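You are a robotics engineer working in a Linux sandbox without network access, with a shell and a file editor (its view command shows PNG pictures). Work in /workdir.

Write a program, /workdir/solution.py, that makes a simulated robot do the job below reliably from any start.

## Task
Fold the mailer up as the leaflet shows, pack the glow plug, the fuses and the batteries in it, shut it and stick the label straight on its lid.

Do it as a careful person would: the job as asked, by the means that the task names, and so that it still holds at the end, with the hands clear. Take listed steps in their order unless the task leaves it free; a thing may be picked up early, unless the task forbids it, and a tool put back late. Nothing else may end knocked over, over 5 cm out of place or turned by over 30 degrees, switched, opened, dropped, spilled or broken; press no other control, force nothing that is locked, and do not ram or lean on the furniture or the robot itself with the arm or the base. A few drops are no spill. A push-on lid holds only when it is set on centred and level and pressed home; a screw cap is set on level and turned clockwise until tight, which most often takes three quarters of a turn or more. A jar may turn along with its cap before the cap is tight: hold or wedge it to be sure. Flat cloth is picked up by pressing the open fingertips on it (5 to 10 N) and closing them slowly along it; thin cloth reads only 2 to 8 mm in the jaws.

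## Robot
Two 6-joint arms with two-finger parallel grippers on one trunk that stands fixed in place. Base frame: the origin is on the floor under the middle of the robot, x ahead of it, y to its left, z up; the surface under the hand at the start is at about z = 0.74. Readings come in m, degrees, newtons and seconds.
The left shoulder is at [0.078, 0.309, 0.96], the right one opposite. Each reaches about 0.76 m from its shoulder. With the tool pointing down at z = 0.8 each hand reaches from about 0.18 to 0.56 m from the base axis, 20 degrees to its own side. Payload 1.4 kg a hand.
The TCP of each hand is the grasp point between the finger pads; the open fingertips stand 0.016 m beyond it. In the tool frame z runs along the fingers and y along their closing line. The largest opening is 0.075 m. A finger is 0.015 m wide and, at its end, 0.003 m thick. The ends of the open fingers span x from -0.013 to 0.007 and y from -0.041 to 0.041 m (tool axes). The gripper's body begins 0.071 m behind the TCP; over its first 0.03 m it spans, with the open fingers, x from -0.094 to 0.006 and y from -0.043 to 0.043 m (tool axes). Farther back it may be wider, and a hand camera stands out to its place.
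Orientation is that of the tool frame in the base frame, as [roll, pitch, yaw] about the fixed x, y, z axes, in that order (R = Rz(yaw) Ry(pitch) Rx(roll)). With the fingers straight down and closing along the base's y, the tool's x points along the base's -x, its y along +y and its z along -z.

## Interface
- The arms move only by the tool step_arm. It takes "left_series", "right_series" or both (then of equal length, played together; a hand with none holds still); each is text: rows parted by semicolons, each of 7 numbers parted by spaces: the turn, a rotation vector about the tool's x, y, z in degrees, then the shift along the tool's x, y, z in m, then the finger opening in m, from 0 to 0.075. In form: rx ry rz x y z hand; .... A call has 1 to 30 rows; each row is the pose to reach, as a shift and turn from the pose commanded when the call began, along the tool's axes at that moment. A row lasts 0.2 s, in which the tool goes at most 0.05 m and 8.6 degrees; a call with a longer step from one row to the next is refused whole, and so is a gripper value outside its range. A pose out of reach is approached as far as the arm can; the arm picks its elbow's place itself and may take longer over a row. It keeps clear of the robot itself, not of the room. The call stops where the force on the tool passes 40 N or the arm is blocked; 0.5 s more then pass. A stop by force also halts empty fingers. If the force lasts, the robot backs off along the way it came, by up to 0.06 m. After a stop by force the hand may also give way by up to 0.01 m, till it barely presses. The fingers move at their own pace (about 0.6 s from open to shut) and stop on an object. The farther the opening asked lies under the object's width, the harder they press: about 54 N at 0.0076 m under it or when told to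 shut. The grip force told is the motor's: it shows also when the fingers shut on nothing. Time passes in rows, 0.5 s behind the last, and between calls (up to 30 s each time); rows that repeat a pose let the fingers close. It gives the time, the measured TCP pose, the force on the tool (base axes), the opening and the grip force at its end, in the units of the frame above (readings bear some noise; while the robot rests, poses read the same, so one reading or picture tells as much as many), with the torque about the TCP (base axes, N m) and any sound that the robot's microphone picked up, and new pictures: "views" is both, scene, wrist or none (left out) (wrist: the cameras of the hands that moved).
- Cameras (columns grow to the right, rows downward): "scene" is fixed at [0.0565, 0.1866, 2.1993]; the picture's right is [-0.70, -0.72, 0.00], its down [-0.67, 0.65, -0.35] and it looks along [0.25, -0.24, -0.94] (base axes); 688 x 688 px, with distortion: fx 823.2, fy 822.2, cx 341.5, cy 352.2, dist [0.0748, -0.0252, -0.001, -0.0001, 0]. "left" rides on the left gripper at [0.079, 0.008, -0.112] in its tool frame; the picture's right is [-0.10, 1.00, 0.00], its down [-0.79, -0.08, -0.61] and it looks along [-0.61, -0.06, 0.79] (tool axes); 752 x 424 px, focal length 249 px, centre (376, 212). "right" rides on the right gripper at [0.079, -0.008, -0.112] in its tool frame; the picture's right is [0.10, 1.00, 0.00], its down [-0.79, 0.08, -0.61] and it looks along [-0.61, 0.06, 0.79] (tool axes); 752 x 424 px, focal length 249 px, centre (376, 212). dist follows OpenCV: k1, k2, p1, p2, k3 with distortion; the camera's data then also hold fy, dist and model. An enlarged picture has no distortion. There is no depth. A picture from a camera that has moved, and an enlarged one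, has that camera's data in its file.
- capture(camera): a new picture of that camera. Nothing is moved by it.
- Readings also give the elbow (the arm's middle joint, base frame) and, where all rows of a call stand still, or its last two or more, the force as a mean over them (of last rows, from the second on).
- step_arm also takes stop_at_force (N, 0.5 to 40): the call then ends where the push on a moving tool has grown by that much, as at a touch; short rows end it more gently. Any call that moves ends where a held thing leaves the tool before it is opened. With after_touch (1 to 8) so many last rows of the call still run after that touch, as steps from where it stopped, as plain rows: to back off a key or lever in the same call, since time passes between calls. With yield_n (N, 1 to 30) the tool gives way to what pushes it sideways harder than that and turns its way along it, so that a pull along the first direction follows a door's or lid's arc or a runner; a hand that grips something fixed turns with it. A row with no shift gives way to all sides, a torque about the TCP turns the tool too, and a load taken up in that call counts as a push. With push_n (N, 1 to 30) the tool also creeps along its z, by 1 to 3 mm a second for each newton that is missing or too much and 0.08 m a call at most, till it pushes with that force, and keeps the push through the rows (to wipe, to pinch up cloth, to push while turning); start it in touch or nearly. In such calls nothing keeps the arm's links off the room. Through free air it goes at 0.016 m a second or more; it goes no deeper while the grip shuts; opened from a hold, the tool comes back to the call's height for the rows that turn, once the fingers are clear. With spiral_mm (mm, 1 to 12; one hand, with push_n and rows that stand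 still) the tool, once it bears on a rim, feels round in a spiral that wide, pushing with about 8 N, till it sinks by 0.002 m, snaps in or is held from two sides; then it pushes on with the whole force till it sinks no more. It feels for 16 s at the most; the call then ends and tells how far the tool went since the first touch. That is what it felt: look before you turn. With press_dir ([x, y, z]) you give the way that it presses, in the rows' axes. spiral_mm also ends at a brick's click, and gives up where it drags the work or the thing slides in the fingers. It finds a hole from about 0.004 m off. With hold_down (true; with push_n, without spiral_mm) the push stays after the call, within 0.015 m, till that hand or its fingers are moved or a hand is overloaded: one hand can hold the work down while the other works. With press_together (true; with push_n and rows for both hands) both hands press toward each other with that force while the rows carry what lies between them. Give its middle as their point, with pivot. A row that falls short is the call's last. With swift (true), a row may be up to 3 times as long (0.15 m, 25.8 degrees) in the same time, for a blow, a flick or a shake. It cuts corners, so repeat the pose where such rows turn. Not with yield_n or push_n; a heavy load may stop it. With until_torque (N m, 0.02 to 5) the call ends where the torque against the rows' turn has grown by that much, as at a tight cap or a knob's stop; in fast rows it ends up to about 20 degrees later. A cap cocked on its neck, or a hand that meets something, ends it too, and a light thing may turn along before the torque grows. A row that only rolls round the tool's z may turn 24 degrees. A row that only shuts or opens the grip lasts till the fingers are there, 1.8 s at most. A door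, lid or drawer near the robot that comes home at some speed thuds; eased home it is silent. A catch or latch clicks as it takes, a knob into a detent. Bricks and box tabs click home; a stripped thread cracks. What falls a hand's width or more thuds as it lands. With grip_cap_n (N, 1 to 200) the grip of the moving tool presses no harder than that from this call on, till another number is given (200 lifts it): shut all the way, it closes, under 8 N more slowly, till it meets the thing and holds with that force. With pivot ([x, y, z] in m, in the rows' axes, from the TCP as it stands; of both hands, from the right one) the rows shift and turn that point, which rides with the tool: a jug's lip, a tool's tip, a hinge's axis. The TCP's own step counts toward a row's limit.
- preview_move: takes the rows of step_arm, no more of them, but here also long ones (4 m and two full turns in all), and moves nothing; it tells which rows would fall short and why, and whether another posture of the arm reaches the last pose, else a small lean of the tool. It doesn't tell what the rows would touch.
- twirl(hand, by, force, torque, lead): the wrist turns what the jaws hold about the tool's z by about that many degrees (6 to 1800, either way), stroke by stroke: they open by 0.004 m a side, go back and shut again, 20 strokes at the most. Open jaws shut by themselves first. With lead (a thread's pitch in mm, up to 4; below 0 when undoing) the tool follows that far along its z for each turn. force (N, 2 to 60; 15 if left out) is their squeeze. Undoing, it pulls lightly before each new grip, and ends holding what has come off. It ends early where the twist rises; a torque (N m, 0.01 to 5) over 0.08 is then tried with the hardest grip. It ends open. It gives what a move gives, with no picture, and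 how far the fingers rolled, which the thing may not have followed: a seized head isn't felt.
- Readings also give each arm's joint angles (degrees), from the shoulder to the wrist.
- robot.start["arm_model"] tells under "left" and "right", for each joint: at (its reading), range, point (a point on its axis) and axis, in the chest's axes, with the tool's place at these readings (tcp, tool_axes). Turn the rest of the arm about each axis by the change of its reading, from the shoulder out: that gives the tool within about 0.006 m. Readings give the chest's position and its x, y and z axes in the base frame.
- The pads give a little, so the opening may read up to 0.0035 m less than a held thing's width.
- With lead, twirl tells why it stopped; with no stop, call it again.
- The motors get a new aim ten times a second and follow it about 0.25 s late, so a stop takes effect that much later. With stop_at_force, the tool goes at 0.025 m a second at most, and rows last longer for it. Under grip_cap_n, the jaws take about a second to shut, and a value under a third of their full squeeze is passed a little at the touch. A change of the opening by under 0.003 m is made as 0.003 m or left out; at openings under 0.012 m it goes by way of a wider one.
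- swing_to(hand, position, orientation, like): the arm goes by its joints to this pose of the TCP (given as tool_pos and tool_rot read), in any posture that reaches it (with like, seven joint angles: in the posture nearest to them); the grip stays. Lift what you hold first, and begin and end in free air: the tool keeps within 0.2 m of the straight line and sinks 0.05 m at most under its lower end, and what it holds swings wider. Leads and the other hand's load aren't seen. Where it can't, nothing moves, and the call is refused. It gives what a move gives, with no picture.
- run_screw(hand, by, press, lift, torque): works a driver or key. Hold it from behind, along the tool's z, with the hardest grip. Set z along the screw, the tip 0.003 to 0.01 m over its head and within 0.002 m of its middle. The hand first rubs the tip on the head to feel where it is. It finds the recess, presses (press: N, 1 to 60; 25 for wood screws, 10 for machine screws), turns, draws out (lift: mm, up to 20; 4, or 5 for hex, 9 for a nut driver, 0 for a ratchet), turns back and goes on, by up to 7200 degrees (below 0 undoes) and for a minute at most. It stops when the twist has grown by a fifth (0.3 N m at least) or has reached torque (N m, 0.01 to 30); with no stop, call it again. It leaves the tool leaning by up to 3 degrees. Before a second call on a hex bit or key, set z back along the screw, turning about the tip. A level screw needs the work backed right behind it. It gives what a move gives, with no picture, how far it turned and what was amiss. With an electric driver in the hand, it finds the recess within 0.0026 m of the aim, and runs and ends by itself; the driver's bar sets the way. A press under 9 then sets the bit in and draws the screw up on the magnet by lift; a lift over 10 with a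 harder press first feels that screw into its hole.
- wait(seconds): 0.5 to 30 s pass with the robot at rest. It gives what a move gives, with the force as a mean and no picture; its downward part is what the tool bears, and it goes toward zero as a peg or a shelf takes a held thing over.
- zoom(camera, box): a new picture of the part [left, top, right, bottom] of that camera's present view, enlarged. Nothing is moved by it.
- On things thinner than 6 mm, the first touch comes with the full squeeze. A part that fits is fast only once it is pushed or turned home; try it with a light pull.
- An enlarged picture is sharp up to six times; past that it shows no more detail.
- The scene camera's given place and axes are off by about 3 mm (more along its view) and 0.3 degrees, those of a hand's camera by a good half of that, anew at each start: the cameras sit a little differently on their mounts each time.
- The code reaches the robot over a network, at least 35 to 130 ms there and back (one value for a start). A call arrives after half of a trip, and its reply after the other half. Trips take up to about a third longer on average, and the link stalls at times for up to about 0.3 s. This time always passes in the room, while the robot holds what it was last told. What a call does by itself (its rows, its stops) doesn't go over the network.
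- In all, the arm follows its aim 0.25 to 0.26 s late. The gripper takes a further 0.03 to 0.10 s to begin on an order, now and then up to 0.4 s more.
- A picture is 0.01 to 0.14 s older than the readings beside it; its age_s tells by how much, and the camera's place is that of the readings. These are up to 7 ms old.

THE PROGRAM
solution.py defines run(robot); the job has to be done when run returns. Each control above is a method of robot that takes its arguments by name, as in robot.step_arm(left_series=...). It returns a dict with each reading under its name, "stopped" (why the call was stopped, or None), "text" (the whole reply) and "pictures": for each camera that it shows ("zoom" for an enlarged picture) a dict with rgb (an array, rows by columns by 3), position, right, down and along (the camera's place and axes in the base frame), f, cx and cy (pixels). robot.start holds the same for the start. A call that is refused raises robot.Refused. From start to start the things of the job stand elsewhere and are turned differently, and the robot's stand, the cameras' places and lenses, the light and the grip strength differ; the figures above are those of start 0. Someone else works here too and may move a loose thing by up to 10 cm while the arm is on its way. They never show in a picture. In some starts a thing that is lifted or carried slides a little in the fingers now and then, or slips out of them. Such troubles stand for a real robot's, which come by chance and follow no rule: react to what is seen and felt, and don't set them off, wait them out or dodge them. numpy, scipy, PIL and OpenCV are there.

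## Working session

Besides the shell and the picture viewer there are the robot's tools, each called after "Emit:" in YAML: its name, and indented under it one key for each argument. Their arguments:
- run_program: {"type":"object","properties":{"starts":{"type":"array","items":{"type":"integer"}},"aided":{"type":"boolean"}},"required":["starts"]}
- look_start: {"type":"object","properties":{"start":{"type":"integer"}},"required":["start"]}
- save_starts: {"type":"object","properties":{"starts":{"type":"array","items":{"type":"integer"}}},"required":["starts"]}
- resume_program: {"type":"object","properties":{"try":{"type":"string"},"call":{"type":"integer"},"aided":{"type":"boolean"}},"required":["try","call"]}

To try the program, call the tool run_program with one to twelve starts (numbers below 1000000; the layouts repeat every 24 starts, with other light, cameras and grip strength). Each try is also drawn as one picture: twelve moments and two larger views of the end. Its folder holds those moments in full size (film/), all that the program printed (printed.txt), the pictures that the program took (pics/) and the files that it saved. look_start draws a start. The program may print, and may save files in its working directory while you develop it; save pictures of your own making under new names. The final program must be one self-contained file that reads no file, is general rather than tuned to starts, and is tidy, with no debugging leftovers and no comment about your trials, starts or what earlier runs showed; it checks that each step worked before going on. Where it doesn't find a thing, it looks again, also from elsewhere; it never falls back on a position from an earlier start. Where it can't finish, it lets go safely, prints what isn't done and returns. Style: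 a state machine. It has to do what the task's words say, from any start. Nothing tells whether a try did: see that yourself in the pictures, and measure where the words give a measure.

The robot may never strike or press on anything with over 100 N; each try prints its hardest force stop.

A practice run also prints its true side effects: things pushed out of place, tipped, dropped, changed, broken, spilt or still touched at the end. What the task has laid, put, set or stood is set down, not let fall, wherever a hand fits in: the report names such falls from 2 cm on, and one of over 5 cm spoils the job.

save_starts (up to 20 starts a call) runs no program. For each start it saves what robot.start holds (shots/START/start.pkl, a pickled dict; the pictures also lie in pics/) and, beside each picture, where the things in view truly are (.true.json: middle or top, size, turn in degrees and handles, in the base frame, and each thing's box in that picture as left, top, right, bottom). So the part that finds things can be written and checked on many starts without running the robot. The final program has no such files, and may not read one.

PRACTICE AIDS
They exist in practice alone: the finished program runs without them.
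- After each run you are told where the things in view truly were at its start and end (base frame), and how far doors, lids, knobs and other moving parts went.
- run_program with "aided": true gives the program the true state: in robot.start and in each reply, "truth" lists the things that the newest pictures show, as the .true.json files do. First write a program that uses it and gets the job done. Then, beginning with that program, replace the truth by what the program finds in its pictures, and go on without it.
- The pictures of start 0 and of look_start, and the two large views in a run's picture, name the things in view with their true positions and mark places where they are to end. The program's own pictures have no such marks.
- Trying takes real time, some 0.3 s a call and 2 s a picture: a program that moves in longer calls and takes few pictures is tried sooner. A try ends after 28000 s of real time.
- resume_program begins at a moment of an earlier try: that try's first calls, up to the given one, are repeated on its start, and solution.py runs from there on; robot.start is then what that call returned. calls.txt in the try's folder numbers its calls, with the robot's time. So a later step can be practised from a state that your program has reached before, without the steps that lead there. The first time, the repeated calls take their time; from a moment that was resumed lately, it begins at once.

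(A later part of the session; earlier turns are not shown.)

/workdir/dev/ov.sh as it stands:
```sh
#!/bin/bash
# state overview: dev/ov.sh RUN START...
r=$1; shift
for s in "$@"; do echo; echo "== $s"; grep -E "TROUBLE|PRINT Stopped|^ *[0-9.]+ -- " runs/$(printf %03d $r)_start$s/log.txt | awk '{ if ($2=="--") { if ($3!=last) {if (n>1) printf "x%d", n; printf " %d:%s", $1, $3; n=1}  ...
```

Emit:
run_program:
  starts: [114,94,95,96,97,98,99,100]
  aided: true

```text
start 114: the program ran to its end; ended at 1702 s after 1232 calls; force stops 0; side effects: none; picture: runs/094_start114/film.png
truly, at the start (base frame, m): mailer middle [0.488, 0.048, 0.741], turned 88.0 degrees; glow plug middle [0.277, 0.226, 0.749], turned -159.0 degrees; mailer inside top [0.484, 0.048, 0.743], turned 88.0 degrees; fuses middle [0.302, 0.39, 0.748], turned -84.0 degrees; batteries middle [0.366, 0.423, 0.748], turned -70.0 degrees; label middle [0.478, -0.397, 0.815], turned -104.0 degrees; mailer right lid wing middle [0.322, 0.158, 0.741], turned to 0.0 degrees (shut 90.0, open 0.0); mailer left lid wing middle [0.313, -0.048, 0.741], turned to 0.0 degrees (shut 90.0, open 0.0); mailer right back ear middle [0.408, 0.166, 0.741], turned to 0.0 degrees (shut 90.0, open 0.0); mailer lid middle [0.318, 0.055, 0.741], turned to -0.0 degrees (shut 90.0, open 0.0); mailer tuck flap middle [0.238, 0.058, 0.741], turned to -0.0 degrees (shut 90.0, open 0.0); mailer left back ear middle [0.399, -0.063, 0.741], turned to 0.0 degrees (shut 90.0, open 0.0); mailer right inner wall middle [0.496, 0.234, 0.741], turned to 0.0 degrees (shut 90.0, open 0.0); mailer back wall middle [0.402, 0.051, 0.741], turned to -0.0 degrees (shut 90.0, open 0.0); mailer right wall top middle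 [0.494, 0.202, 0.741], turned to 0.0 degrees (shut 90.0, open 0.0); mailer right outer wall middle [0.493, 0.17, 0.741], turned to -0.0 degrees (shut 90.0, open 0.0)
truly, at the end (base frame, m): mailer middle [0.452, 0.007, 0.741], turned -89.0 degrees; glow plug middle [0.424, 0.007, 0.752], turned 90.0 degrees; mailer inside top [0.456, 0.007, 0.743], turned -89.0 degrees; fuses middle [0.471, 0.036, 0.751], turned -179.0 degrees; batteries middle [0.464, -0.019, 0.751], turned 0.0 degrees; label middle [0.478, -0.397, 0.815], turned -104.0 degrees; label feeder middle [0.517, -0.407, 0.777], turned -104.0 degrees; mailer left wall top middle [0.45, 0.097, 0.8], turned to 82.6 degrees (shut 90.0, open 0.0); mailer right wall top middle [0.454, -0.083, 0.8], turned to 79.8 degrees (shut 90.0, open 0.0); mailer left front ear middle [0.419, 0.096, 0.769], turned to 89.5 degrees (shut 90.0, open 0.0); mailer right front ear middle [0.422, -0.084, 0.769], turned to 89.5 degrees (shut 90.0, open 0.0); mailer left lid wing middle [0.489, 0.085, 0.856], turned to 103.5 degrees (shut 90.0, open 0.0); mailer right lid wing middle [0.492, -0.071, 0.856], turned to 100.0 degrees (shut 90.0, open 0.0); mailer left outer wall middle [0.45, 0.1, 0.771], turned to 89.6 degrees (shut 90.0, open 0.0); mailer right outer wall middle [0.454, -0.087, 0.771], turned to 89.6 degrees (shut 90.0, open 0.0); mailer left inner wall middle [0.45, 0.093, 0.772], turned to 96.6 degrees (shut 90.0, open 0.0)
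truly, parts that move: mailer right lid wing turns from 90 (shut) to 0 (open) degrees: 0 at the start, 0 to 172 on the way, 100 at the end; mailer left lid wing turns from 90 (shut) to 0 (open) degrees: 0 at the start, 0 to 172 on the way, 103.5 at the end; mailer right back ear turns from 90 (shut) to 0 (open) degrees: 0 at the start, 0 to 145.2 on the way, 89.5 at the end; mailer lid turns from 90 (shut) to 0 (open) degrees: -0 at the start, -10.8 to 13.2 on the way, -1.4 at the end; mailer tuck flap turns from 90 (shut) to 0 (open) degrees: -0 at the start, -0 to 70 on the way, 29.9 at the end; mailer left back ear turns from 90 (shut) to 0 (open) degrees: 0 at the start, 0 to 148.4 on the way, 89.5 at the end; mailer right inner wall turns from 90 (shut) to 0 (open) degrees: 0 at the start, -1.6 to 106.4 on the way, 99.4 at the end; mailer back wall turns from 90 (shut) to 0 (open) degrees: -0 at the start, -0 to 130.7 on the way, 89.1 at the end

start 94: the program ran to its end; ended at 1460 s after 1079 calls; force stops 0; side effects: none; picture: runs/094_start94/film.png
truly, at the start (base frame, m): mailer middle [0.377, -0.014, 0.741], turned -98.0 degrees; glow plug middle [0.358, 0.307, 0.749], turned 74.0 degrees; mailer inside top [0.381, -0.014, 0.743], turned -98.0 degrees; fuses middle [0.653, 0.159, 0.748], turned 16.0 degrees; batteries middle [0.53, 0.198, 0.748], turned 45.0 degrees; label middle [0.433, -0.455, 0.815], turned -56.0 degrees; mailer right front ear middle [0.277, -0.115, 0.741], turned to -0.0 degrees (shut 90.0, open 0.0); mailer front wall middle [0.292, -0.001, 0.741], turned to 0.0 degrees (shut 90.0, open 0.0); mailer right outer wall middle [0.359, -0.135, 0.741], turned to -0.0 degrees (shut 90.0, open 0.0);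 mailer right wall top middle [0.354, -0.167, 0.741], turned to 0.0 degrees (shut 90.0, open 0.0); mailer right inner wall middle [0.349, -0.198, 0.741], turned to 0.0 degrees (shut 90.0, open 0.0); mailer right back ear middle [0.443, -0.14, 0.741], turned to 0.0 degrees (shut 90.0, open 0.0); mailer left front ear middle [0.31, 0.112, 0.741], turned to -0.0 degrees (shut 90.0, open 0.0); mailer back wall middle [0.462, -0.026, 0.741], turned to -0.0 degrees (shut 90.0, open 0.0); mailer left outer wall middle [0.395, 0.107, 0.741], turned to -0.0 degrees (shut 90.0, open 0.0); mailer left wall top middle [0.399, 0.139, 0.741], turned to 0.0 degrees (shut 90.0, open 0.0)
truly, at the end (base frame, m): mailer middle [0.504, 0.019, 0.741], turned -92.0 degrees; fuses middle [0.518, 0.055, 0.751], turned -3.0 degrees; batteries middle [0.514, -0.008, 0.751], turned -3.0 degrees; label middle [0.433, -0.455, 0.815], turned -56.0 degrees; label feeder middle [0.467, -0.432, 0.777], turned -56.0 degrees; mailer right wall top middle [0.501, -0.071, 0.8], turned to 82.1 degrees (shut 90.0, open 0.0); mailer right lid wing middle [0.499, -0.058, 0.815], turned to 102.2 degrees (shut 90.0, open 0.0); mailer left front ear middle [0.476, 0.11, 0.769], turned to 89.5 degrees (shut 90.0, open 0.0); mailer left lid wing middle [0.505, 0.098, 0.815], turned to 98.1 degrees (shut 90.0, open 0.0); mailer left wall top middle [0.508, 0.109, 0.8], turned to 81.1 degrees (shut 90.0, open 0.0); mailer right outer wall middle [0.501, -0.074, 0.771], turned to 89.6 degrees (shut 90.0, open 0.0); mailer right inner wall middle [0.501, -0.067, 0.772], turned to 97.1 degrees (shut 90.0, open 0.0); mailer left outer wall middle [0.508, 0.113, 0.771], turned to 89.6 degrees (shut 90.0, open 0.0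); mailer tuck flap middle [0.445, 0.021, 0.857], turned to 48.9 degrees (shut 90.0, open 0.0); mailer left inner wall middle [0.507, 0.106, 0.772], turned to 98.1 degrees (shut 90.0, open 0.0); mailer front wall middle [0.448, 0.021, 0.77], turned to 91.0 degrees (shut 90.0, open 0.0)
truly, parts that move: mailer right front ear turns from 90 (shut) to 0 (open) degrees: -0 at the start, -1.1 to 143.6 on the way, 89.5 at the end; mailer front wall turns from 90 (shut) to 0 (open) degrees: 0 at the start, 0 to 134.8 on the way, 91 at the end; mailer right outer wall turns from 90 (shut) to 0 (open) degrees: -0 at the start, -0.1 to 90.4 on the way, 89.6 at the end; mailer right wall top turns from 90 (shut) to 0 (open) degrees: 0 at the start, 0 to 99.5 on the way, 82.1 at the end; mailer right inner wall turns from 90 (shut) to 0 (open) degrees: 0 at the start, -1.6 to 101.3 on the way, 97.1 at the end; mailer right back ear turns from 90 (shut) to 0 (open) degrees: 0 at the start, 0 to 140.5 on the way, 89.5 at the end; mailer left front ear turns from 90 (shut) to 0 (open) degrees: -0 at the start, -1.1 to 158.4 on the way, 89.5 at the end; mailer back wall turns from 90 (shut) to 0 (open) degrees: -0 at the start, -0 to 131.5 on the way, 91.3 at the end

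start 95: the program ran to its end; ended at 1315 s after 924 calls; force stops 0; side effects: none; picture: runs/094_start95/film.png
truly, at the start (base frame, m): mailer middle [0.461, -0.016, 0.741], turned -80.0 degrees; glow plug middle [0.603, 0.339, 0.749], turned 98.0 degrees; mailer inside top [0.465, -0.015, 0.743], turned -80.0 degrees; fuses middle [0.688, 0.2, 0.748], turned -101.0 degrees; batteries middle [0.609, 0.213, 0.748], turned -153.0 degrees; label middle [0.613, -0.315, 0.815], turned -99.0 degrees; mailer left inner wall middle [0.43, 0.168, 0.741], turned to 0.0 degrees (shut 90.0, open 0.0); mailer right front ear middle [0.397, -0.143, 0.741], turned to -0.0 degrees (shut 90.0, open 0.0); mailer left wall top middle [0.435, 0.137, 0.741], turned to 0.0 degrees (shut 90.0, open 0.0); mailer left front ear middle [0.359, 0.083, 0.741], turned to -0.0 degrees (shut 90.0, open 0.0); mailer front wall middle [0.377, -0.03, 0.741], turned to 0.0 degrees (shut 90.0, open 0.0); mailer left outer wall middle [0.441, 0.105, 0.741], turned to -0.0 degrees (shut 90.0, open 0.0); mailer right outer wall middle [0.481, -0.137, 0.741], turned to -0.0 degrees (shut 90.0, open 0.0); mailer right wall top middle [0.487, -0.169, 0.741], turned to 0.0 degrees (shut 90.0, open 0.0); mailer right inner wall middle [0.492, -0.2, 0.741], turned to 0.0 degrees (shut 90.0, open 0.0); mailer left back ear middle [0.525, 0.111, 0.741], turned to 0.0 degrees (shut 90.0, open 0.0)
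truly, at the end (base frame, m): mailer middle [0.434, 0.002, 0.741], turned -87.0 degrees; label middle [0.44, -0.005, 0.799], turned -88.0 degrees; mailer right wall top middle [0.439, -0.088, 0.8], turned to 79.9 degrees (shut 90.0, open 0.0); mailer left wall top middle [0.429, 0.092, 0.8], turned to 82.1 degrees (shut 90.0, open 0.0); mailer right front ear middle [0.407, -0.09, 0.769], turned to 89.5 degrees (shut 90.0, open 0.0); mailer left front ear middle [0.397, 0.09, 0.769], turned to 89.5 degrees (shut 90.0, open 0.0); mailer right outer wall middle [0.439, -0.091, 0.771], turned to 89.6 degrees (shut 90.0, open 0.0); mailer left outer wall middle [0.429, 0.096, 0.771], turned to 89.6 degrees (shut 90.0, open 0.0); mailer right inner wall middle [0.438, -0.084, 0.772], turned to 99.3 degrees (shut 90.0, open 0.0); mailer left inner wall middle [0.429, 0.088, 0.772], turned to 97.2 degrees (shut 90.0, open 0.0); mailer right lid wing middle [0.439, -0.076, 0.776], turned to 99.9 degrees (shut 90.0, open 0.0); mailer left lid wing middle [0.43, 0.082, 0.776], turned to 96.4 degrees (shut 90.0, open 0.0); mailer front wall middle [0.377, -0.001, 0.77], turned to 89.3 degrees (shut 90.0, open 0.0); mailer tuck flap middle [0.38, -0.001, 0.769], turned to 88.0 degrees (shut 90.0, open 0.0); mailer lid middle [0.434, 0.002, 0.797], turned to 91.5 degrees (shut 90.0, open 0.0); label feeder middle [0.653, -0.321, 0.777], turned -99.0 degrees
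truly, parts that move: mailer left inner wall turns from 90 (shut) to 0 (open) degrees: 0 at the start, -1.2 to 105.2 on the way, 97.2 at the end; mailer right front ear turns from 90 (shut) to 0 (open) degrees: -0 at the start, -1.9 to 157.1 on the way, 89.5 at the end; mailer left wall top turns from 90 (shut) to 0 (open) degrees: 0 at the start, 0 to 99.2 on the way, 82.1 at the end; mailer left front ear turns from 90 (shut) to 0 (open) degrees: -0 at the start, -1.9 to 161.2 on the way, 89.5 at the end; mailer front wall turns from 90 (shut) to 0 (open) degrees: 0 at the start, 0 to 135.4 on the way, 89.3 at the end; mailer left outer wall turns from 90 (shut) to 0 (open) degrees: -0 at the start, -0 to 90.5 on the way, 89.6 at the end; mailer right outer wall turns from 90 (shut) to 0 (open) degrees: -0 at the start, -0 to 90.4 on the way, 89.6 at the end; mailer right wall top turns from 90 (shut) to 0 (open) degrees: 0 at the start, 0 to 99.5 on the way, 79.9 at the end

start 96: the program ran to its end; ended at 1470 s after 1034 calls; force stops 4, the hardest at 40 N; side effects: none; picture: runs/094_start96/film.png
truly, at the start (base frame, m): mailer middle [0.489, -0.136, 0.741], turned -125.0 degrees; glow plug middle [0.439, 0.194, 0.749], turned -45.0 degrees; mailer inside top [0.493, -0.139, 0.743], turned -125.0 degrees; fuses middle [0.422, 0.079, 0.748], turned 117.0 degrees; batteries middle [0.548, 0.236, 0.748], turned -57.0 degrees; label middle [0.449, -0.469, 0.815], turned -60.0 degrees; mailer right front ear middle [0.355, -0.182, 0.741], turned to -0.0 degrees (shut 90.0, open 0.0); mailer front wall middle [0.42, -0.087, 0.741], turned to 0.0 degrees (shut 90.0, open 0.0); mailer right outer wall middle [0.419, -0.237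, 0.741], turned to -0.0 degrees (shut 90.0, open 0.0); mailer right wall top middle [0.401, -0.263, 0.741], turned to 0.0 degrees (shut 90.0, open 0.0); mailer right inner wall middle [0.382, -0.289, 0.741], turned to 0.0 degrees (shut 90.0, open 0.0); mailer right back ear middle [0.493, -0.279, 0.741], turned to 0.0 degrees (shut 90.0, open 0.0); mailer left front ear middle [0.486, 0.006, 0.741], turned to -0.0 degrees (shut 90.0, open 0.0); mailer back wall middle [0.56, -0.185, 0.741], turned to -0.0 degrees (shut 90.0, open 0.0); mailer left outer wall middle [0.56, -0.036, 0.741], turned to -0.0 degrees (shut 90.0, open 0.0); mailer left wall top middle [0.578, -0.009, 0.741], turned to 0.0 degrees (shut 90.0, open 0.0)
truly, at the end (base frame, m): mailer middle [0.443, -0.143, 0.741], turned -94.0 degrees; label middle [0.446, -0.167, 0.799], turned -94.0 degrees; label feeder middle [0.484, -0.448, 0.777], turned -60.0 degrees; mailer right wall top middle [0.437, -0.233, 0.8], turned to 79.8 degrees (shut 90.0, open 0.0); mailer left wall top middle [0.449, -0.053, 0.8], turned to 88.3 degrees (shut 90.0, open 0.0); mailer right front ear middle [0.405, -0.231, 0.769], turned to 89.5 degrees (shut 90.0, open 0.0); mailer left front ear middle [0.417, -0.051, 0.769], turned to 89.5 degrees (shut 90.0, open 0.0); mailer right outer wall middle [0.437, -0.236, 0.771], turned to 89.6 degrees (shut 90.0, open 0.0); mailer left outer wall middle [0.449, -0.05, 0.771], turned to 89.5 degrees (shut 90.0, open 0.0); mailer right inner wall middle [0.437, -0.229, 0.772], turned to 99.4 degrees (shut 90.0, open 0.0); mailer left inner wall middle [0.449, -0.057, 0.771], turned to 91.0 degrees (shut 90.0, open 0.0); mailer right lid wing middle [0.439, -0.222, 0.776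], turned to 97.7 degrees (shut 90.0, open 0.0); mailer left lid wing middle [0.449, -0.064, 0.776], turned to 98.5 degrees (shut 90.0, open 0.0); mailer front wall middle [0.386, -0.139, 0.77], turned to 89.5 degrees (shut 90.0, open 0.0); mailer tuck flap middle [0.389, -0.14, 0.769], turned to 88.0 degrees (shut 90.0, open 0.0); mailer lid middle [0.444, -0.143, 0.797], turned to 91.5 degrees (shut 90.0, open 0.0)
truly, parts that move: mailer right front ear turns from 90 (shut) to 0 (open) degrees: -0 at the start, -4.1 to 156.4 on the way, 89.5 at the end; mailer front wall turns from 90 (shut) to 0 (open) degrees: 0 at the start, 0 to 136.7 on the way, 89.5 at the end; mailer right outer wall turns from 90 (shut) to 0 (open) degrees: -0 at the start, -0 to 90.5 on the way, 89.6 at the end; mailer right wall top turns from 90 (shut) to 0 (open) degrees: 0 at the start, 0 to 96.8 on the way, 79.8 at the end; mailer right inner wall turns from 90 (shut) to 0 (open) degrees: 0 at the start, -1.5 to 109.4 on the way, 99.4 at the end; mailer right back ear turns from 90 (shut) to 0 (open) degrees: 0 at the start, -0.1 to 142.8 on the way, 89.5 at the end; mailer left front ear turns from 90 (shut) to 0 (open) degrees: -0 at the start, -4.1 to 153.2 on the way, 89.5 at the end; mailer back wall turns from 90 (shut) to 0 (open) degrees: -0 at the start, -0.1 to 132.6 on the way, 91 at the end

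start 97: the program ran to its end; ended at 1935 s after 1309 calls; force stops 0; side effects: none; picture: runs/094_start97/film.png
truly, at the start (base frame, m): mailer middle [0.558, 0.131, 0.741], turned 53.0 degrees; glow plug middle [0.566, 0.414, 0.749], turned 141.0 degrees; mailer inside top [0.554, 0.133, 0.743], turned 53.0 degrees; fuses middle [0.433, 0.421, 0.748], turned 69.0 degrees; batteries middle [0.298, 0.352, 0.748], turned 57.0 degrees; label middle [0.406, -0.225, 0.815], turned -120.0 degrees; mailer tuck flap middle [0.358, 0.281, 0.741], turned to -0.0 degrees (shut 90.0, open 0.0); mailer lid middle [0.422, 0.233, 0.741], turned to -0.0 degrees (shut 90.0, open 0.0); mailer left lid wing middle [0.359, 0.15, 0.741], turned to 0.0 degrees (shut 90.0, open 0.0); mailer left back ear middle [0.421, 0.089, 0.741], turned to 0.0 degrees (shut 90.0, open 0.0); mailer left inner wall middle [0.446, -0.018, 0.741], turned to 0.0 degrees (shut 90.0, open 0.0); mailer left wall top middle [0.465, 0.007, 0.741], turned to 0.0 degrees (shut 90.0, open 0.0); mailer right lid wing middle [0.483, 0.316, 0.741], turned to 0.0 degrees (shut 90.0, open 0.0); mailer left outer wall middle [0.484, 0.033, 0.741], turned to -0.0 degrees (shut 90.0, open 0.0); mailer back wall middle [0.489, 0.182, 0.741], turned to -0.0 degrees (shut 90.0, open 0.0); label feeder middle [0.441, -0.245, 0.777], turned -120.0 degrees
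truly, at the end (base frame, m): mailer middle [0.445, -0.004, 0.741], turned -92.0 degrees; label middle [0.452, -0.015, 0.799], turned -94.0 degrees; label feeder middle [0.441, -0.245, 0.777], turned -120.0 degrees; mailer right wall top middle [0.442, -0.094, 0.8], turned to 82.8 degrees (shut 90.0, open 0.0); mailer left wall top middle [0.449, 0.086, 0.8], turned to 80.2 degrees (shut 90.0, open 0.0); mailer right front ear middle [0.41, -0.093, 0.769], turned to 89.5 degrees (shut 90.0, open 0.0); mailer left front ear middle [0.417, 0.087, 0.769], turned to 89.5 degrees (shut 90.0, open 0.0); mailer right outer wall middle [0.442, -0.098, 0.771], turned to 89.6 degrees (shut 90.0, open 0.0); mailer right inner wall middle [0.442, -0.091, 0.772], turned to 96.4 degrees (shut 90.0, open 0.0); mailer left outer wall middle [0.449, 0.089, 0.771], turned to 89.6 degrees (shut 90.0, open 0.0); mailer right lid wing middle [0.443, -0.082, 0.776], turned to 101.0 degrees (shut 90.0, open 0.0); mailer left inner wall middle [0.449, 0.082, 0.772], turned to 99.0 degrees (shut 90.0, open 0.0); mailer left lid wing middle [0.449, 0.073, 0.776], turned to 103.3 degrees (shut 90.0, open 0.0); mailer front wall middle [0.389, -0.002, 0.77], turned to 89.5 degrees (shut 90.0, open 0.0); mailer tuck flap middle [0.392, -0.002, 0.769], turned to 88.0 degrees (shut 90.0, open 0.0); mailer lid middle [0.446, -0.004, 0.797], turned to 91.5 degrees (shut 90.0, open 0.0)
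truly, parts that move: mailer tuck flap turns from 90 (shut) to 0 (open) degrees: -0 at the start, -0 to 113.8 on the way, 88 at the end; mailer lid turns from 90 (shut) to 0 (open) degrees: -0 at the start, -11.1 to 91.5 on the way, 91.5 at the end; mailer left lid wing turns from 90 (shut) to 0 (open) degrees: 0 at the start, 0 to 172 on the way, 103.3 at the end; mailer left back ear turns from 90 (shut) to 0 (open) degrees: 0 at the start, 0 to 148.8 on the way, 89.5 at the end; mailer left inner wall turns from 90 (shut) to 0 (open) degrees: 0 at the start, -0.8 to 106.8 on the way, 99 at the end; mailer left wall top turns from 90 (shut) to 0 (open) degrees: 0 at the start, 0 to 99.6 on the way, 80.2 at the end; mailer right lid wing turns from 90 (shut) to 0 (open) degrees: 0 at the start, 0 to 172 on the way, 101 at the end; mailer left outer wall turns from 90 (shut) to 0 (open) degrees: -0 at the start, -0 to 90.5 on the way, 89.6 at the end

start 98: the program ran to its end; ended at 1518 s after 1093 calls; force stops 0; side effects: none; picture: runs/094_start98/film.png
truly, at the start (base frame, m): mailer middle [0.394, -0.058, 0.741], turned 161.0 degrees; glow plug middle [0.403, 0.253, 0.749], turned 15.0 degrees; mailer inside top [0.393, -0.062, 0.743], turned 161.0 degrees; fuses middle [0.613, 0.18, 0.748], turned -26.0 degrees; batteries middle [0.492, 0.097, 0.748], turned 112.0 degrees; label middle [0.308, -0.466, 0.815], turned -89.0 degrees; mailer lid middle [0.338, -0.218, 0.741], turned to -0.0 degrees (shut 90.0, open 0.0); mailer left lid wing middle [0.435, -0.253, 0.741], turned to 0.0 degrees (shut 90.0, open 0.0); mailer back wall middle [0.366, -0.139, 0.741], turned to -0.0 degrees (shut 90.0, open 0.0); mailer tuck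 flap middle [0.311, -0.294, 0.741], turned to -0.0 degrees (shut 90.0, open 0.0); mailer left back ear middle [0.474, -0.176, 0.741], turned to 0.0 degrees (shut 90.0, open 0.0); mailer right lid wing middle [0.24, -0.185, 0.741], turned to 0.0 degrees (shut 90.0, open 0.0); mailer right back ear middle [0.258, -0.1, 0.741], turned to 0.0 degrees (shut 90.0, open 0.0); mailer left outer wall middle [0.51, -0.099, 0.741], turned to -0.0 degrees (shut 90.0, open 0.0); mailer left wall top middle [0.54, -0.11, 0.741], turned to 0.0 degrees (shut 90.0, open 0.0); label feeder middle [0.349, -0.465, 0.777], turned -89.0 degrees
truly, at the end (base frame, m): mailer middle [0.421, -0.085, 0.741], turned -94.0 degrees; label middle [0.425, -0.099, 0.8], turned -95.0 degrees; label feeder middle [0.349, -0.465, 0.777], turned -89.0 degrees; mailer right wall top middle [0.415, -0.174, 0.8], turned to 80.5 degrees (shut 90.0, open 0.0); mailer right front ear middle [0.383, -0.172, 0.77], turned to 89.5 degrees (shut 90.0, open 0.0); mailer left wall top middle [0.427, 0.005, 0.8], turned to 79.9 degrees (shut 90.0, open 0.0); mailer left front ear middle [0.395, 0.008, 0.77], turned to 89.5 degrees (shut 90.0, open 0.0); mailer right outer wall middle [0.414, -0.178, 0.771], turned to 89.6 degrees (shut 90.0, open 0.0); mailer right inner wall middle [0.415, -0.171, 0.772], turned to 98.7 degrees (shut 90.0, open 0.0); mailer right lid wing middle [0.416, -0.162, 0.777], turned to 101.2 degrees (shut 90.0, open 0.0); mailer left outer wall middle [0.427, 0.009, 0.771], turned to 89.6 degrees (shut 90.0, open 0.0); mailer left inner wall middle [0.427, 0.002, 0.772], turned to 99.3 degrees (shut 90.0, open 0.0); mailer left lid wing middle [0.427, -0.006, 0.777], turned to 98.6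 degrees (shut 90.0, open 0.0); mailer front wall middle [0.364, -0.081, 0.77], turned to 89.0 degrees (shut 90.0, open 0.0); mailer tuck flap middle [0.368, -0.081, 0.771], turned to 88.0 degrees (shut 90.0, open 0.0); mailer lid middle [0.422, -0.085, 0.798], turned to 91.5 degrees (shut 90.0, open 0.0)
truly, parts that move: mailer lid turns from 90 (shut) to 0 (open) degrees: -0 at the start, -10.3 to 91.5 on the way, 91.5 at the end; mailer left lid wing turns from 90 (shut) to 0 (open) degrees: 0 at the start, 0 to 170.4 on the way, 98.6 at the end; mailer back wall turns from 90 (shut) to 0 (open) degrees: -0 at the start, -0 to 131.6 on the way, 90.2 at the end; mailer tuck flap turns from 90 (shut) to 0 (open) degrees: -0 at the start, -0 to 114.6 on the way, 88 at the end; mailer left back ear turns from 90 (shut) to 0 (open) degrees: 0 at the start, 0 to 145.8 on the way, 89.5 at the end; mailer right lid wing turns from 90 (shut) to 0 (open) degrees: 0 at the start, 0 to 172 on the way, 101.2 at the end; mailer right back ear turns from 90 (shut) to 0 (open) degrees: 0 at the start, 0 to 140 on the way, 89.5 at the end; mailer left outer wall turns from 90 (shut) to 0 (open) degrees: -0 at the start, -0 to 90.5 on the way, 89.6 at the end

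start 99: the program ran to its end; ended at 1267 s after 890 calls; force stops 0; side effects: none; picture: runs/094_start99/film.png
truly, at the start (base frame, m): mailer middle [0.463, 0.123, 0.741], turned -92.0 degrees; glow plug middle [0.383, 0.494, 0.749], turned -162.0 degrees; mailer inside top [0.467, 0.122, 0.743], turned -92.0 degrees; fuses middle [0.605, 0.341, 0.748], turned -20.0 degrees; batteries middle [0.557, 0.425, 0.748], turned 69.0 degrees; label middle [0.534, -0.277, 0.815], turned -101.0 degrees; mailer left front ear middle [0.382, 0.24, 0.741], turned to -0.0 degrees (shut 90.0, open 0.0); mailer right front ear middle [0.375, 0.01, 0.741], turned to -0.0 degrees (shut 90.0, open 0.0); mailer front wall middle [0.377, 0.125, 0.741], turned to 0.0 degrees (shut 90.0, open 0.0); mailer left outer wall middle [0.466, 0.245, 0.741], turned to -0.0 degrees (shut 90.0, open 0.0); mailer left wall top middle [0.467, 0.277, 0.741], turned to 0.0 degrees (shut 90.0, open 0.0); mailer left inner wall middle [0.468, 0.309, 0.741], turned to 0.0 degrees (shut 90.0, open 0.0); mailer right outer wall middle [0.459, 0.0, 0.741], turned to -0.0 degrees (shut 90.0, open 0.0); mailer right wall top middle [0.458, -0.032, 0.741], turned to 0.0 degrees (shut 90.0, open 0.0); mailer right inner wall middle [0.457, -0.064, 0.741], turned to 0.0 degrees (shut 90.0, open 0.0); mailer left back ear middle [0.55, 0.235, 0.741], turned to 0.0 degrees (shut 90.0, open 0.0)
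truly, at the end (base frame, m): mailer middle [0.433, -0.001, 0.741], turned -88.0 degrees; label middle [0.438, -0.011, 0.799], turned -91.0 degrees; mailer left wall top middle [0.43, 0.089, 0.8], turned to 80.4 degrees (shut 90.0, open 0.0); mailer right wall top middle [0.435, -0.091, 0.8], turned to 79.7 degrees (shut 90.0, open 0.0); mailer right front ear middle [0.403, -0.092, 0.77], turned to 89.5 degrees (shut 90.0, open 0.0); mailer left outer wall middle [0.43, 0.092, 0.771], turned to 89.6 degrees (shut 90.0, open 0.0); mailer right outer wall middle [0.436, -0.095, 0.771], turned to 89.6 degrees (shut 90.0, open 0.0); mailer left inner wall middle [0.43, 0.085, 0.772], turned to 98.8 degrees (shut 90.0, open 0.0); mailer right inner wall middle [0.435, -0.088, 0.772], turned to 99.5 degrees (shut 90.0, open 0.0); mailer left lid wing middle [0.431, 0.077, 0.776], turned to 98.8 degrees (shut 90.0, open 0.0); mailer right lid wing middle [0.436, -0.081, 0.776], turned to 95.4 degrees (shut 90.0, open 0.0); label feeder middle [0.574, -0.284, 0.777], turned -101.0 degrees; mailer front wall middle [0.376, -0.003, 0.77], turned to 89.2 degrees (shut 90.0, open 0.0); mailer tuck flap middle [0.379, -0.003, 0.769], turned to 88.0 degrees (shut 90.0, open 0.0); mailer lid middle [0.433, -0.001, 0.797], turned to 91.5 degrees (shut 90.0, open 0.0); mailer back wall middle [0.489, 0.0, 0.771], turned to 90.9 degrees (shut 90.0, open 0.0)
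truly, parts that move: mailer left front ear turns from 90 (shut) to 0 (open) degrees: -0 at the start, -8 to 167 on the way, 89.5 at the end; mailer right front ear turns from 90 (shut) to 0 (open) degrees: -0 at the start, -8 to 155 on the way, 89.5 at the end; mailer front wall turns from 90 (shut) to 0 (open) degrees: 0 at the start, 0 to 138.7 on the way, 89.2 at the end; mailer left outer wall turns from 90 (shut) to 0 (open) degrees: -0 at the start, -0 to 90.5 on the way, 89.6 at the end; mailer left wall top turns from 90 (shut) to 0 (open) degrees: 0 at the start, 0 to 99.6 on the way, 80.4 at the end; mailer left inner wall turns from 90 (shut) to 0 (open) degrees: 0 at the start, -1.6 to 103.6 on the way, 98.8 at the end; mailer right outer wall turns from 90 (shut) to 0 (open) degrees: -0 at the start, -0 to 90.4 on the way, 89.6 at the end; mailer right wall top turns from 90 (shut) to 0 (open) degrees: 0 at the start, 0 to 99.6 on the way, 79.7 at the end

start 100: the program ran to its end; ended at 1380 s after 946 calls; force stops 0; side effects: none; picture: runs/094_start100/film.png
truly, at the start (base frame, m): mailer middle [0.427, 0.033, 0.741], turned -82.0 degrees; glow plug middle [0.591, 0.281, 0.749], turned -61.0 degrees; mailer inside top [0.431, 0.033, 0.743], turned -82.0 degrees; fuses middle [0.608, 0.382, 0.748], turned -158.0 degrees; batteries middle [0.464, 0.356, 0.748], turned -18.0 degrees; label middle [0.554, -0.31, 0.815], turned -119.0 degrees; mailer right front ear middle [0.359, -0.092, 0.741], turned to -0.0 degrees (shut 90.0, open 0.0); mailer front wall middle [0.343, 0.021, 0.741], turned to -0.0 degrees (shut 90.0, open 0.0); mailer right outer wall middle [0.444, -0.088, 0.741], turned to -0.0 degrees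 (shut 90.0, open 0.0); mailer right wall top middle [0.448, -0.12, 0.741], turned to 0.0 degrees (shut 90.0, open 0.0); mailer right inner wall middle [0.453, -0.152, 0.741], turned to 0.0 degrees (shut 90.0, open 0.0); mailer right back ear middle [0.526, -0.069, 0.741], turned to 0.0 degrees (shut 90.0, open 0.0); mailer left front ear middle [0.328, 0.135, 0.741], turned to -0.0 degrees (shut 90.0, open 0.0); mailer back wall middle [0.512, 0.045, 0.741], turned to -0.0 degrees (shut 90.0, open 0.0); mailer left outer wall middle [0.41, 0.154, 0.741], turned to -0.0 degrees (shut 90.0, open 0.0); mailer left wall top middle [0.406, 0.186, 0.741], turned to 0.0 degrees (shut 90.0, open 0.0)
truly, at the end (base frame, m): mailer middle [0.433, -0.015, 0.741], turned -91.0 degrees; label middle [0.436, -0.031, 0.799], turned -91.0 degrees; mailer left wall top middle [0.434, 0.075, 0.8], turned to 82.3 degrees (shut 90.0, open 0.0); mailer right wall top middle [0.432, -0.106, 0.8], turned to 82.0 degrees (shut 90.0, open 0.0); mailer left front ear middle [0.402, 0.075, 0.769], turned to 89.5 degrees (shut 90.0, open 0.0); mailer right front ear middle [0.401, -0.105, 0.769], turned to 89.5 degrees (shut 90.0, open 0.0); mailer left outer wall middle [0.434, 0.078, 0.771], turned to 89.6 degrees (shut 90.0, open 0.0); mailer right outer wall middle [0.432, -0.109, 0.771], turned to 89.6 degrees (shut 90.0, open 0.0); mailer left inner wall middle [0.434, 0.071, 0.772], turned to 96.9 degrees (shut 90.0, open 0.0); mailer right inner wall middle [0.432, -0.102, 0.772], turned to 97.2 degrees (shut 90.0, open 0.0); mailer right lid wing middle [0.433, -0.097, 0.776], turned to 91.0 degrees (shut 90.0, open 0.0); mailer left lid wing middle [0.435, 0.063, 0.776], turned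 to 99.5 degrees (shut 90.0, open 0.0); label feeder middle [0.59, -0.33, 0.777], turned -119.0 degrees; mailer front wall middle [0.376, -0.015, 0.77], turned to 89.3 degrees (shut 90.0, open 0.0); mailer tuck flap middle [0.38, -0.015, 0.769], turned to 88.0 degrees (shut 90.0, open 0.0); mailer lid middle [0.434, -0.015, 0.797], turned to 91.5 degrees (shut 90.0, open 0.0)
truly, parts that move: mailer right front ear turns from 90 (shut) to 0 (open) degrees: -0 at the start, -14.2 to 141.4 on the way, 89.5 at the end; mailer front wall turns from 90 (shut) to 0 (open) degrees: -0 at the start, -0 to 141.6 on the way, 89.3 at the end; mailer right outer wall turns from 90 (shut) to 0 (open) degrees: -0 at the start, -0 to 90.4 on the way, 89.6 at the end; mailer right wall top turns from 90 (shut) to 0 (open) degrees: 0 at the start, 0 to 98.9 on the way, 82 at the end; mailer right inner wall turns from 90 (shut) to 0 (open) degrees: 0 at the start, -0.9 to 106.9 on the way, 97.2 at the end; mailer right back ear turns from 90 (shut) to 0 (open) degrees: 0 at the start, 0 to 148.8 on the way, 89.5 at the end; mailer left front ear turns from 90 (shut) to 0 (open) degrees: -0 at the start, -14.2 to 164.6 on the way, 89.5 at the end; mailer back wall turns from 90 (shut) to 0 (open) degrees: -0 at the start, -0.3 to 132.9 on the way, 90.9 at the end
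```

```bash
cd /workdir && ls runs | tail -12 && dev/ov.sh 94 114 94 | cut -c1-230
```

```text
090_start89
091_start87
092_start87
093_start89
094_start100
094_start114
094_start94
094_start95
094_start96
094_start97
094_start98
094_start99

== 114
 13:survey 18:lay_plan 51:move_carton 75:move_mailerx6 306:raise_walls 333:move_mailerx2 411:raise_walls 441:move_carton 478:raise_wallsx2 539:move_mailer 569:fold_earsx5 738:roll_sidesx6 992:move_mailer 1029:pack 1052:set_carton_
    1690.6 PRINT Stopped: bending the left wing to 168 degrees: it does not succeed

== 94
 8:survey 29:move_cartonx3 126:move_mailerx3 255:raise_walls 279:move_mailer 326:raise_wallsx3 419:move_mailer 448:fold_earsx2 504:move_carton 531:fold_earsx2 590:roll_sidesx6 815:move_mailer 833:pack 853:move_carton 873:pack 892:
    976.6 TROUBLE pack the fuses was missed
 976:pack 987:recover 993:check_packing 1005:pack 1022:move_carton 1040:pack 1055:set_carton_in 1062:check_packing 1086:pack 1104:set_carton_in 1110:check_packing 1161:fold_wingsx4 1343:fold_flap 1372:shut_lidx4
    1446.0 PRINT Stopped: shutting the lid: it does not succeed
```

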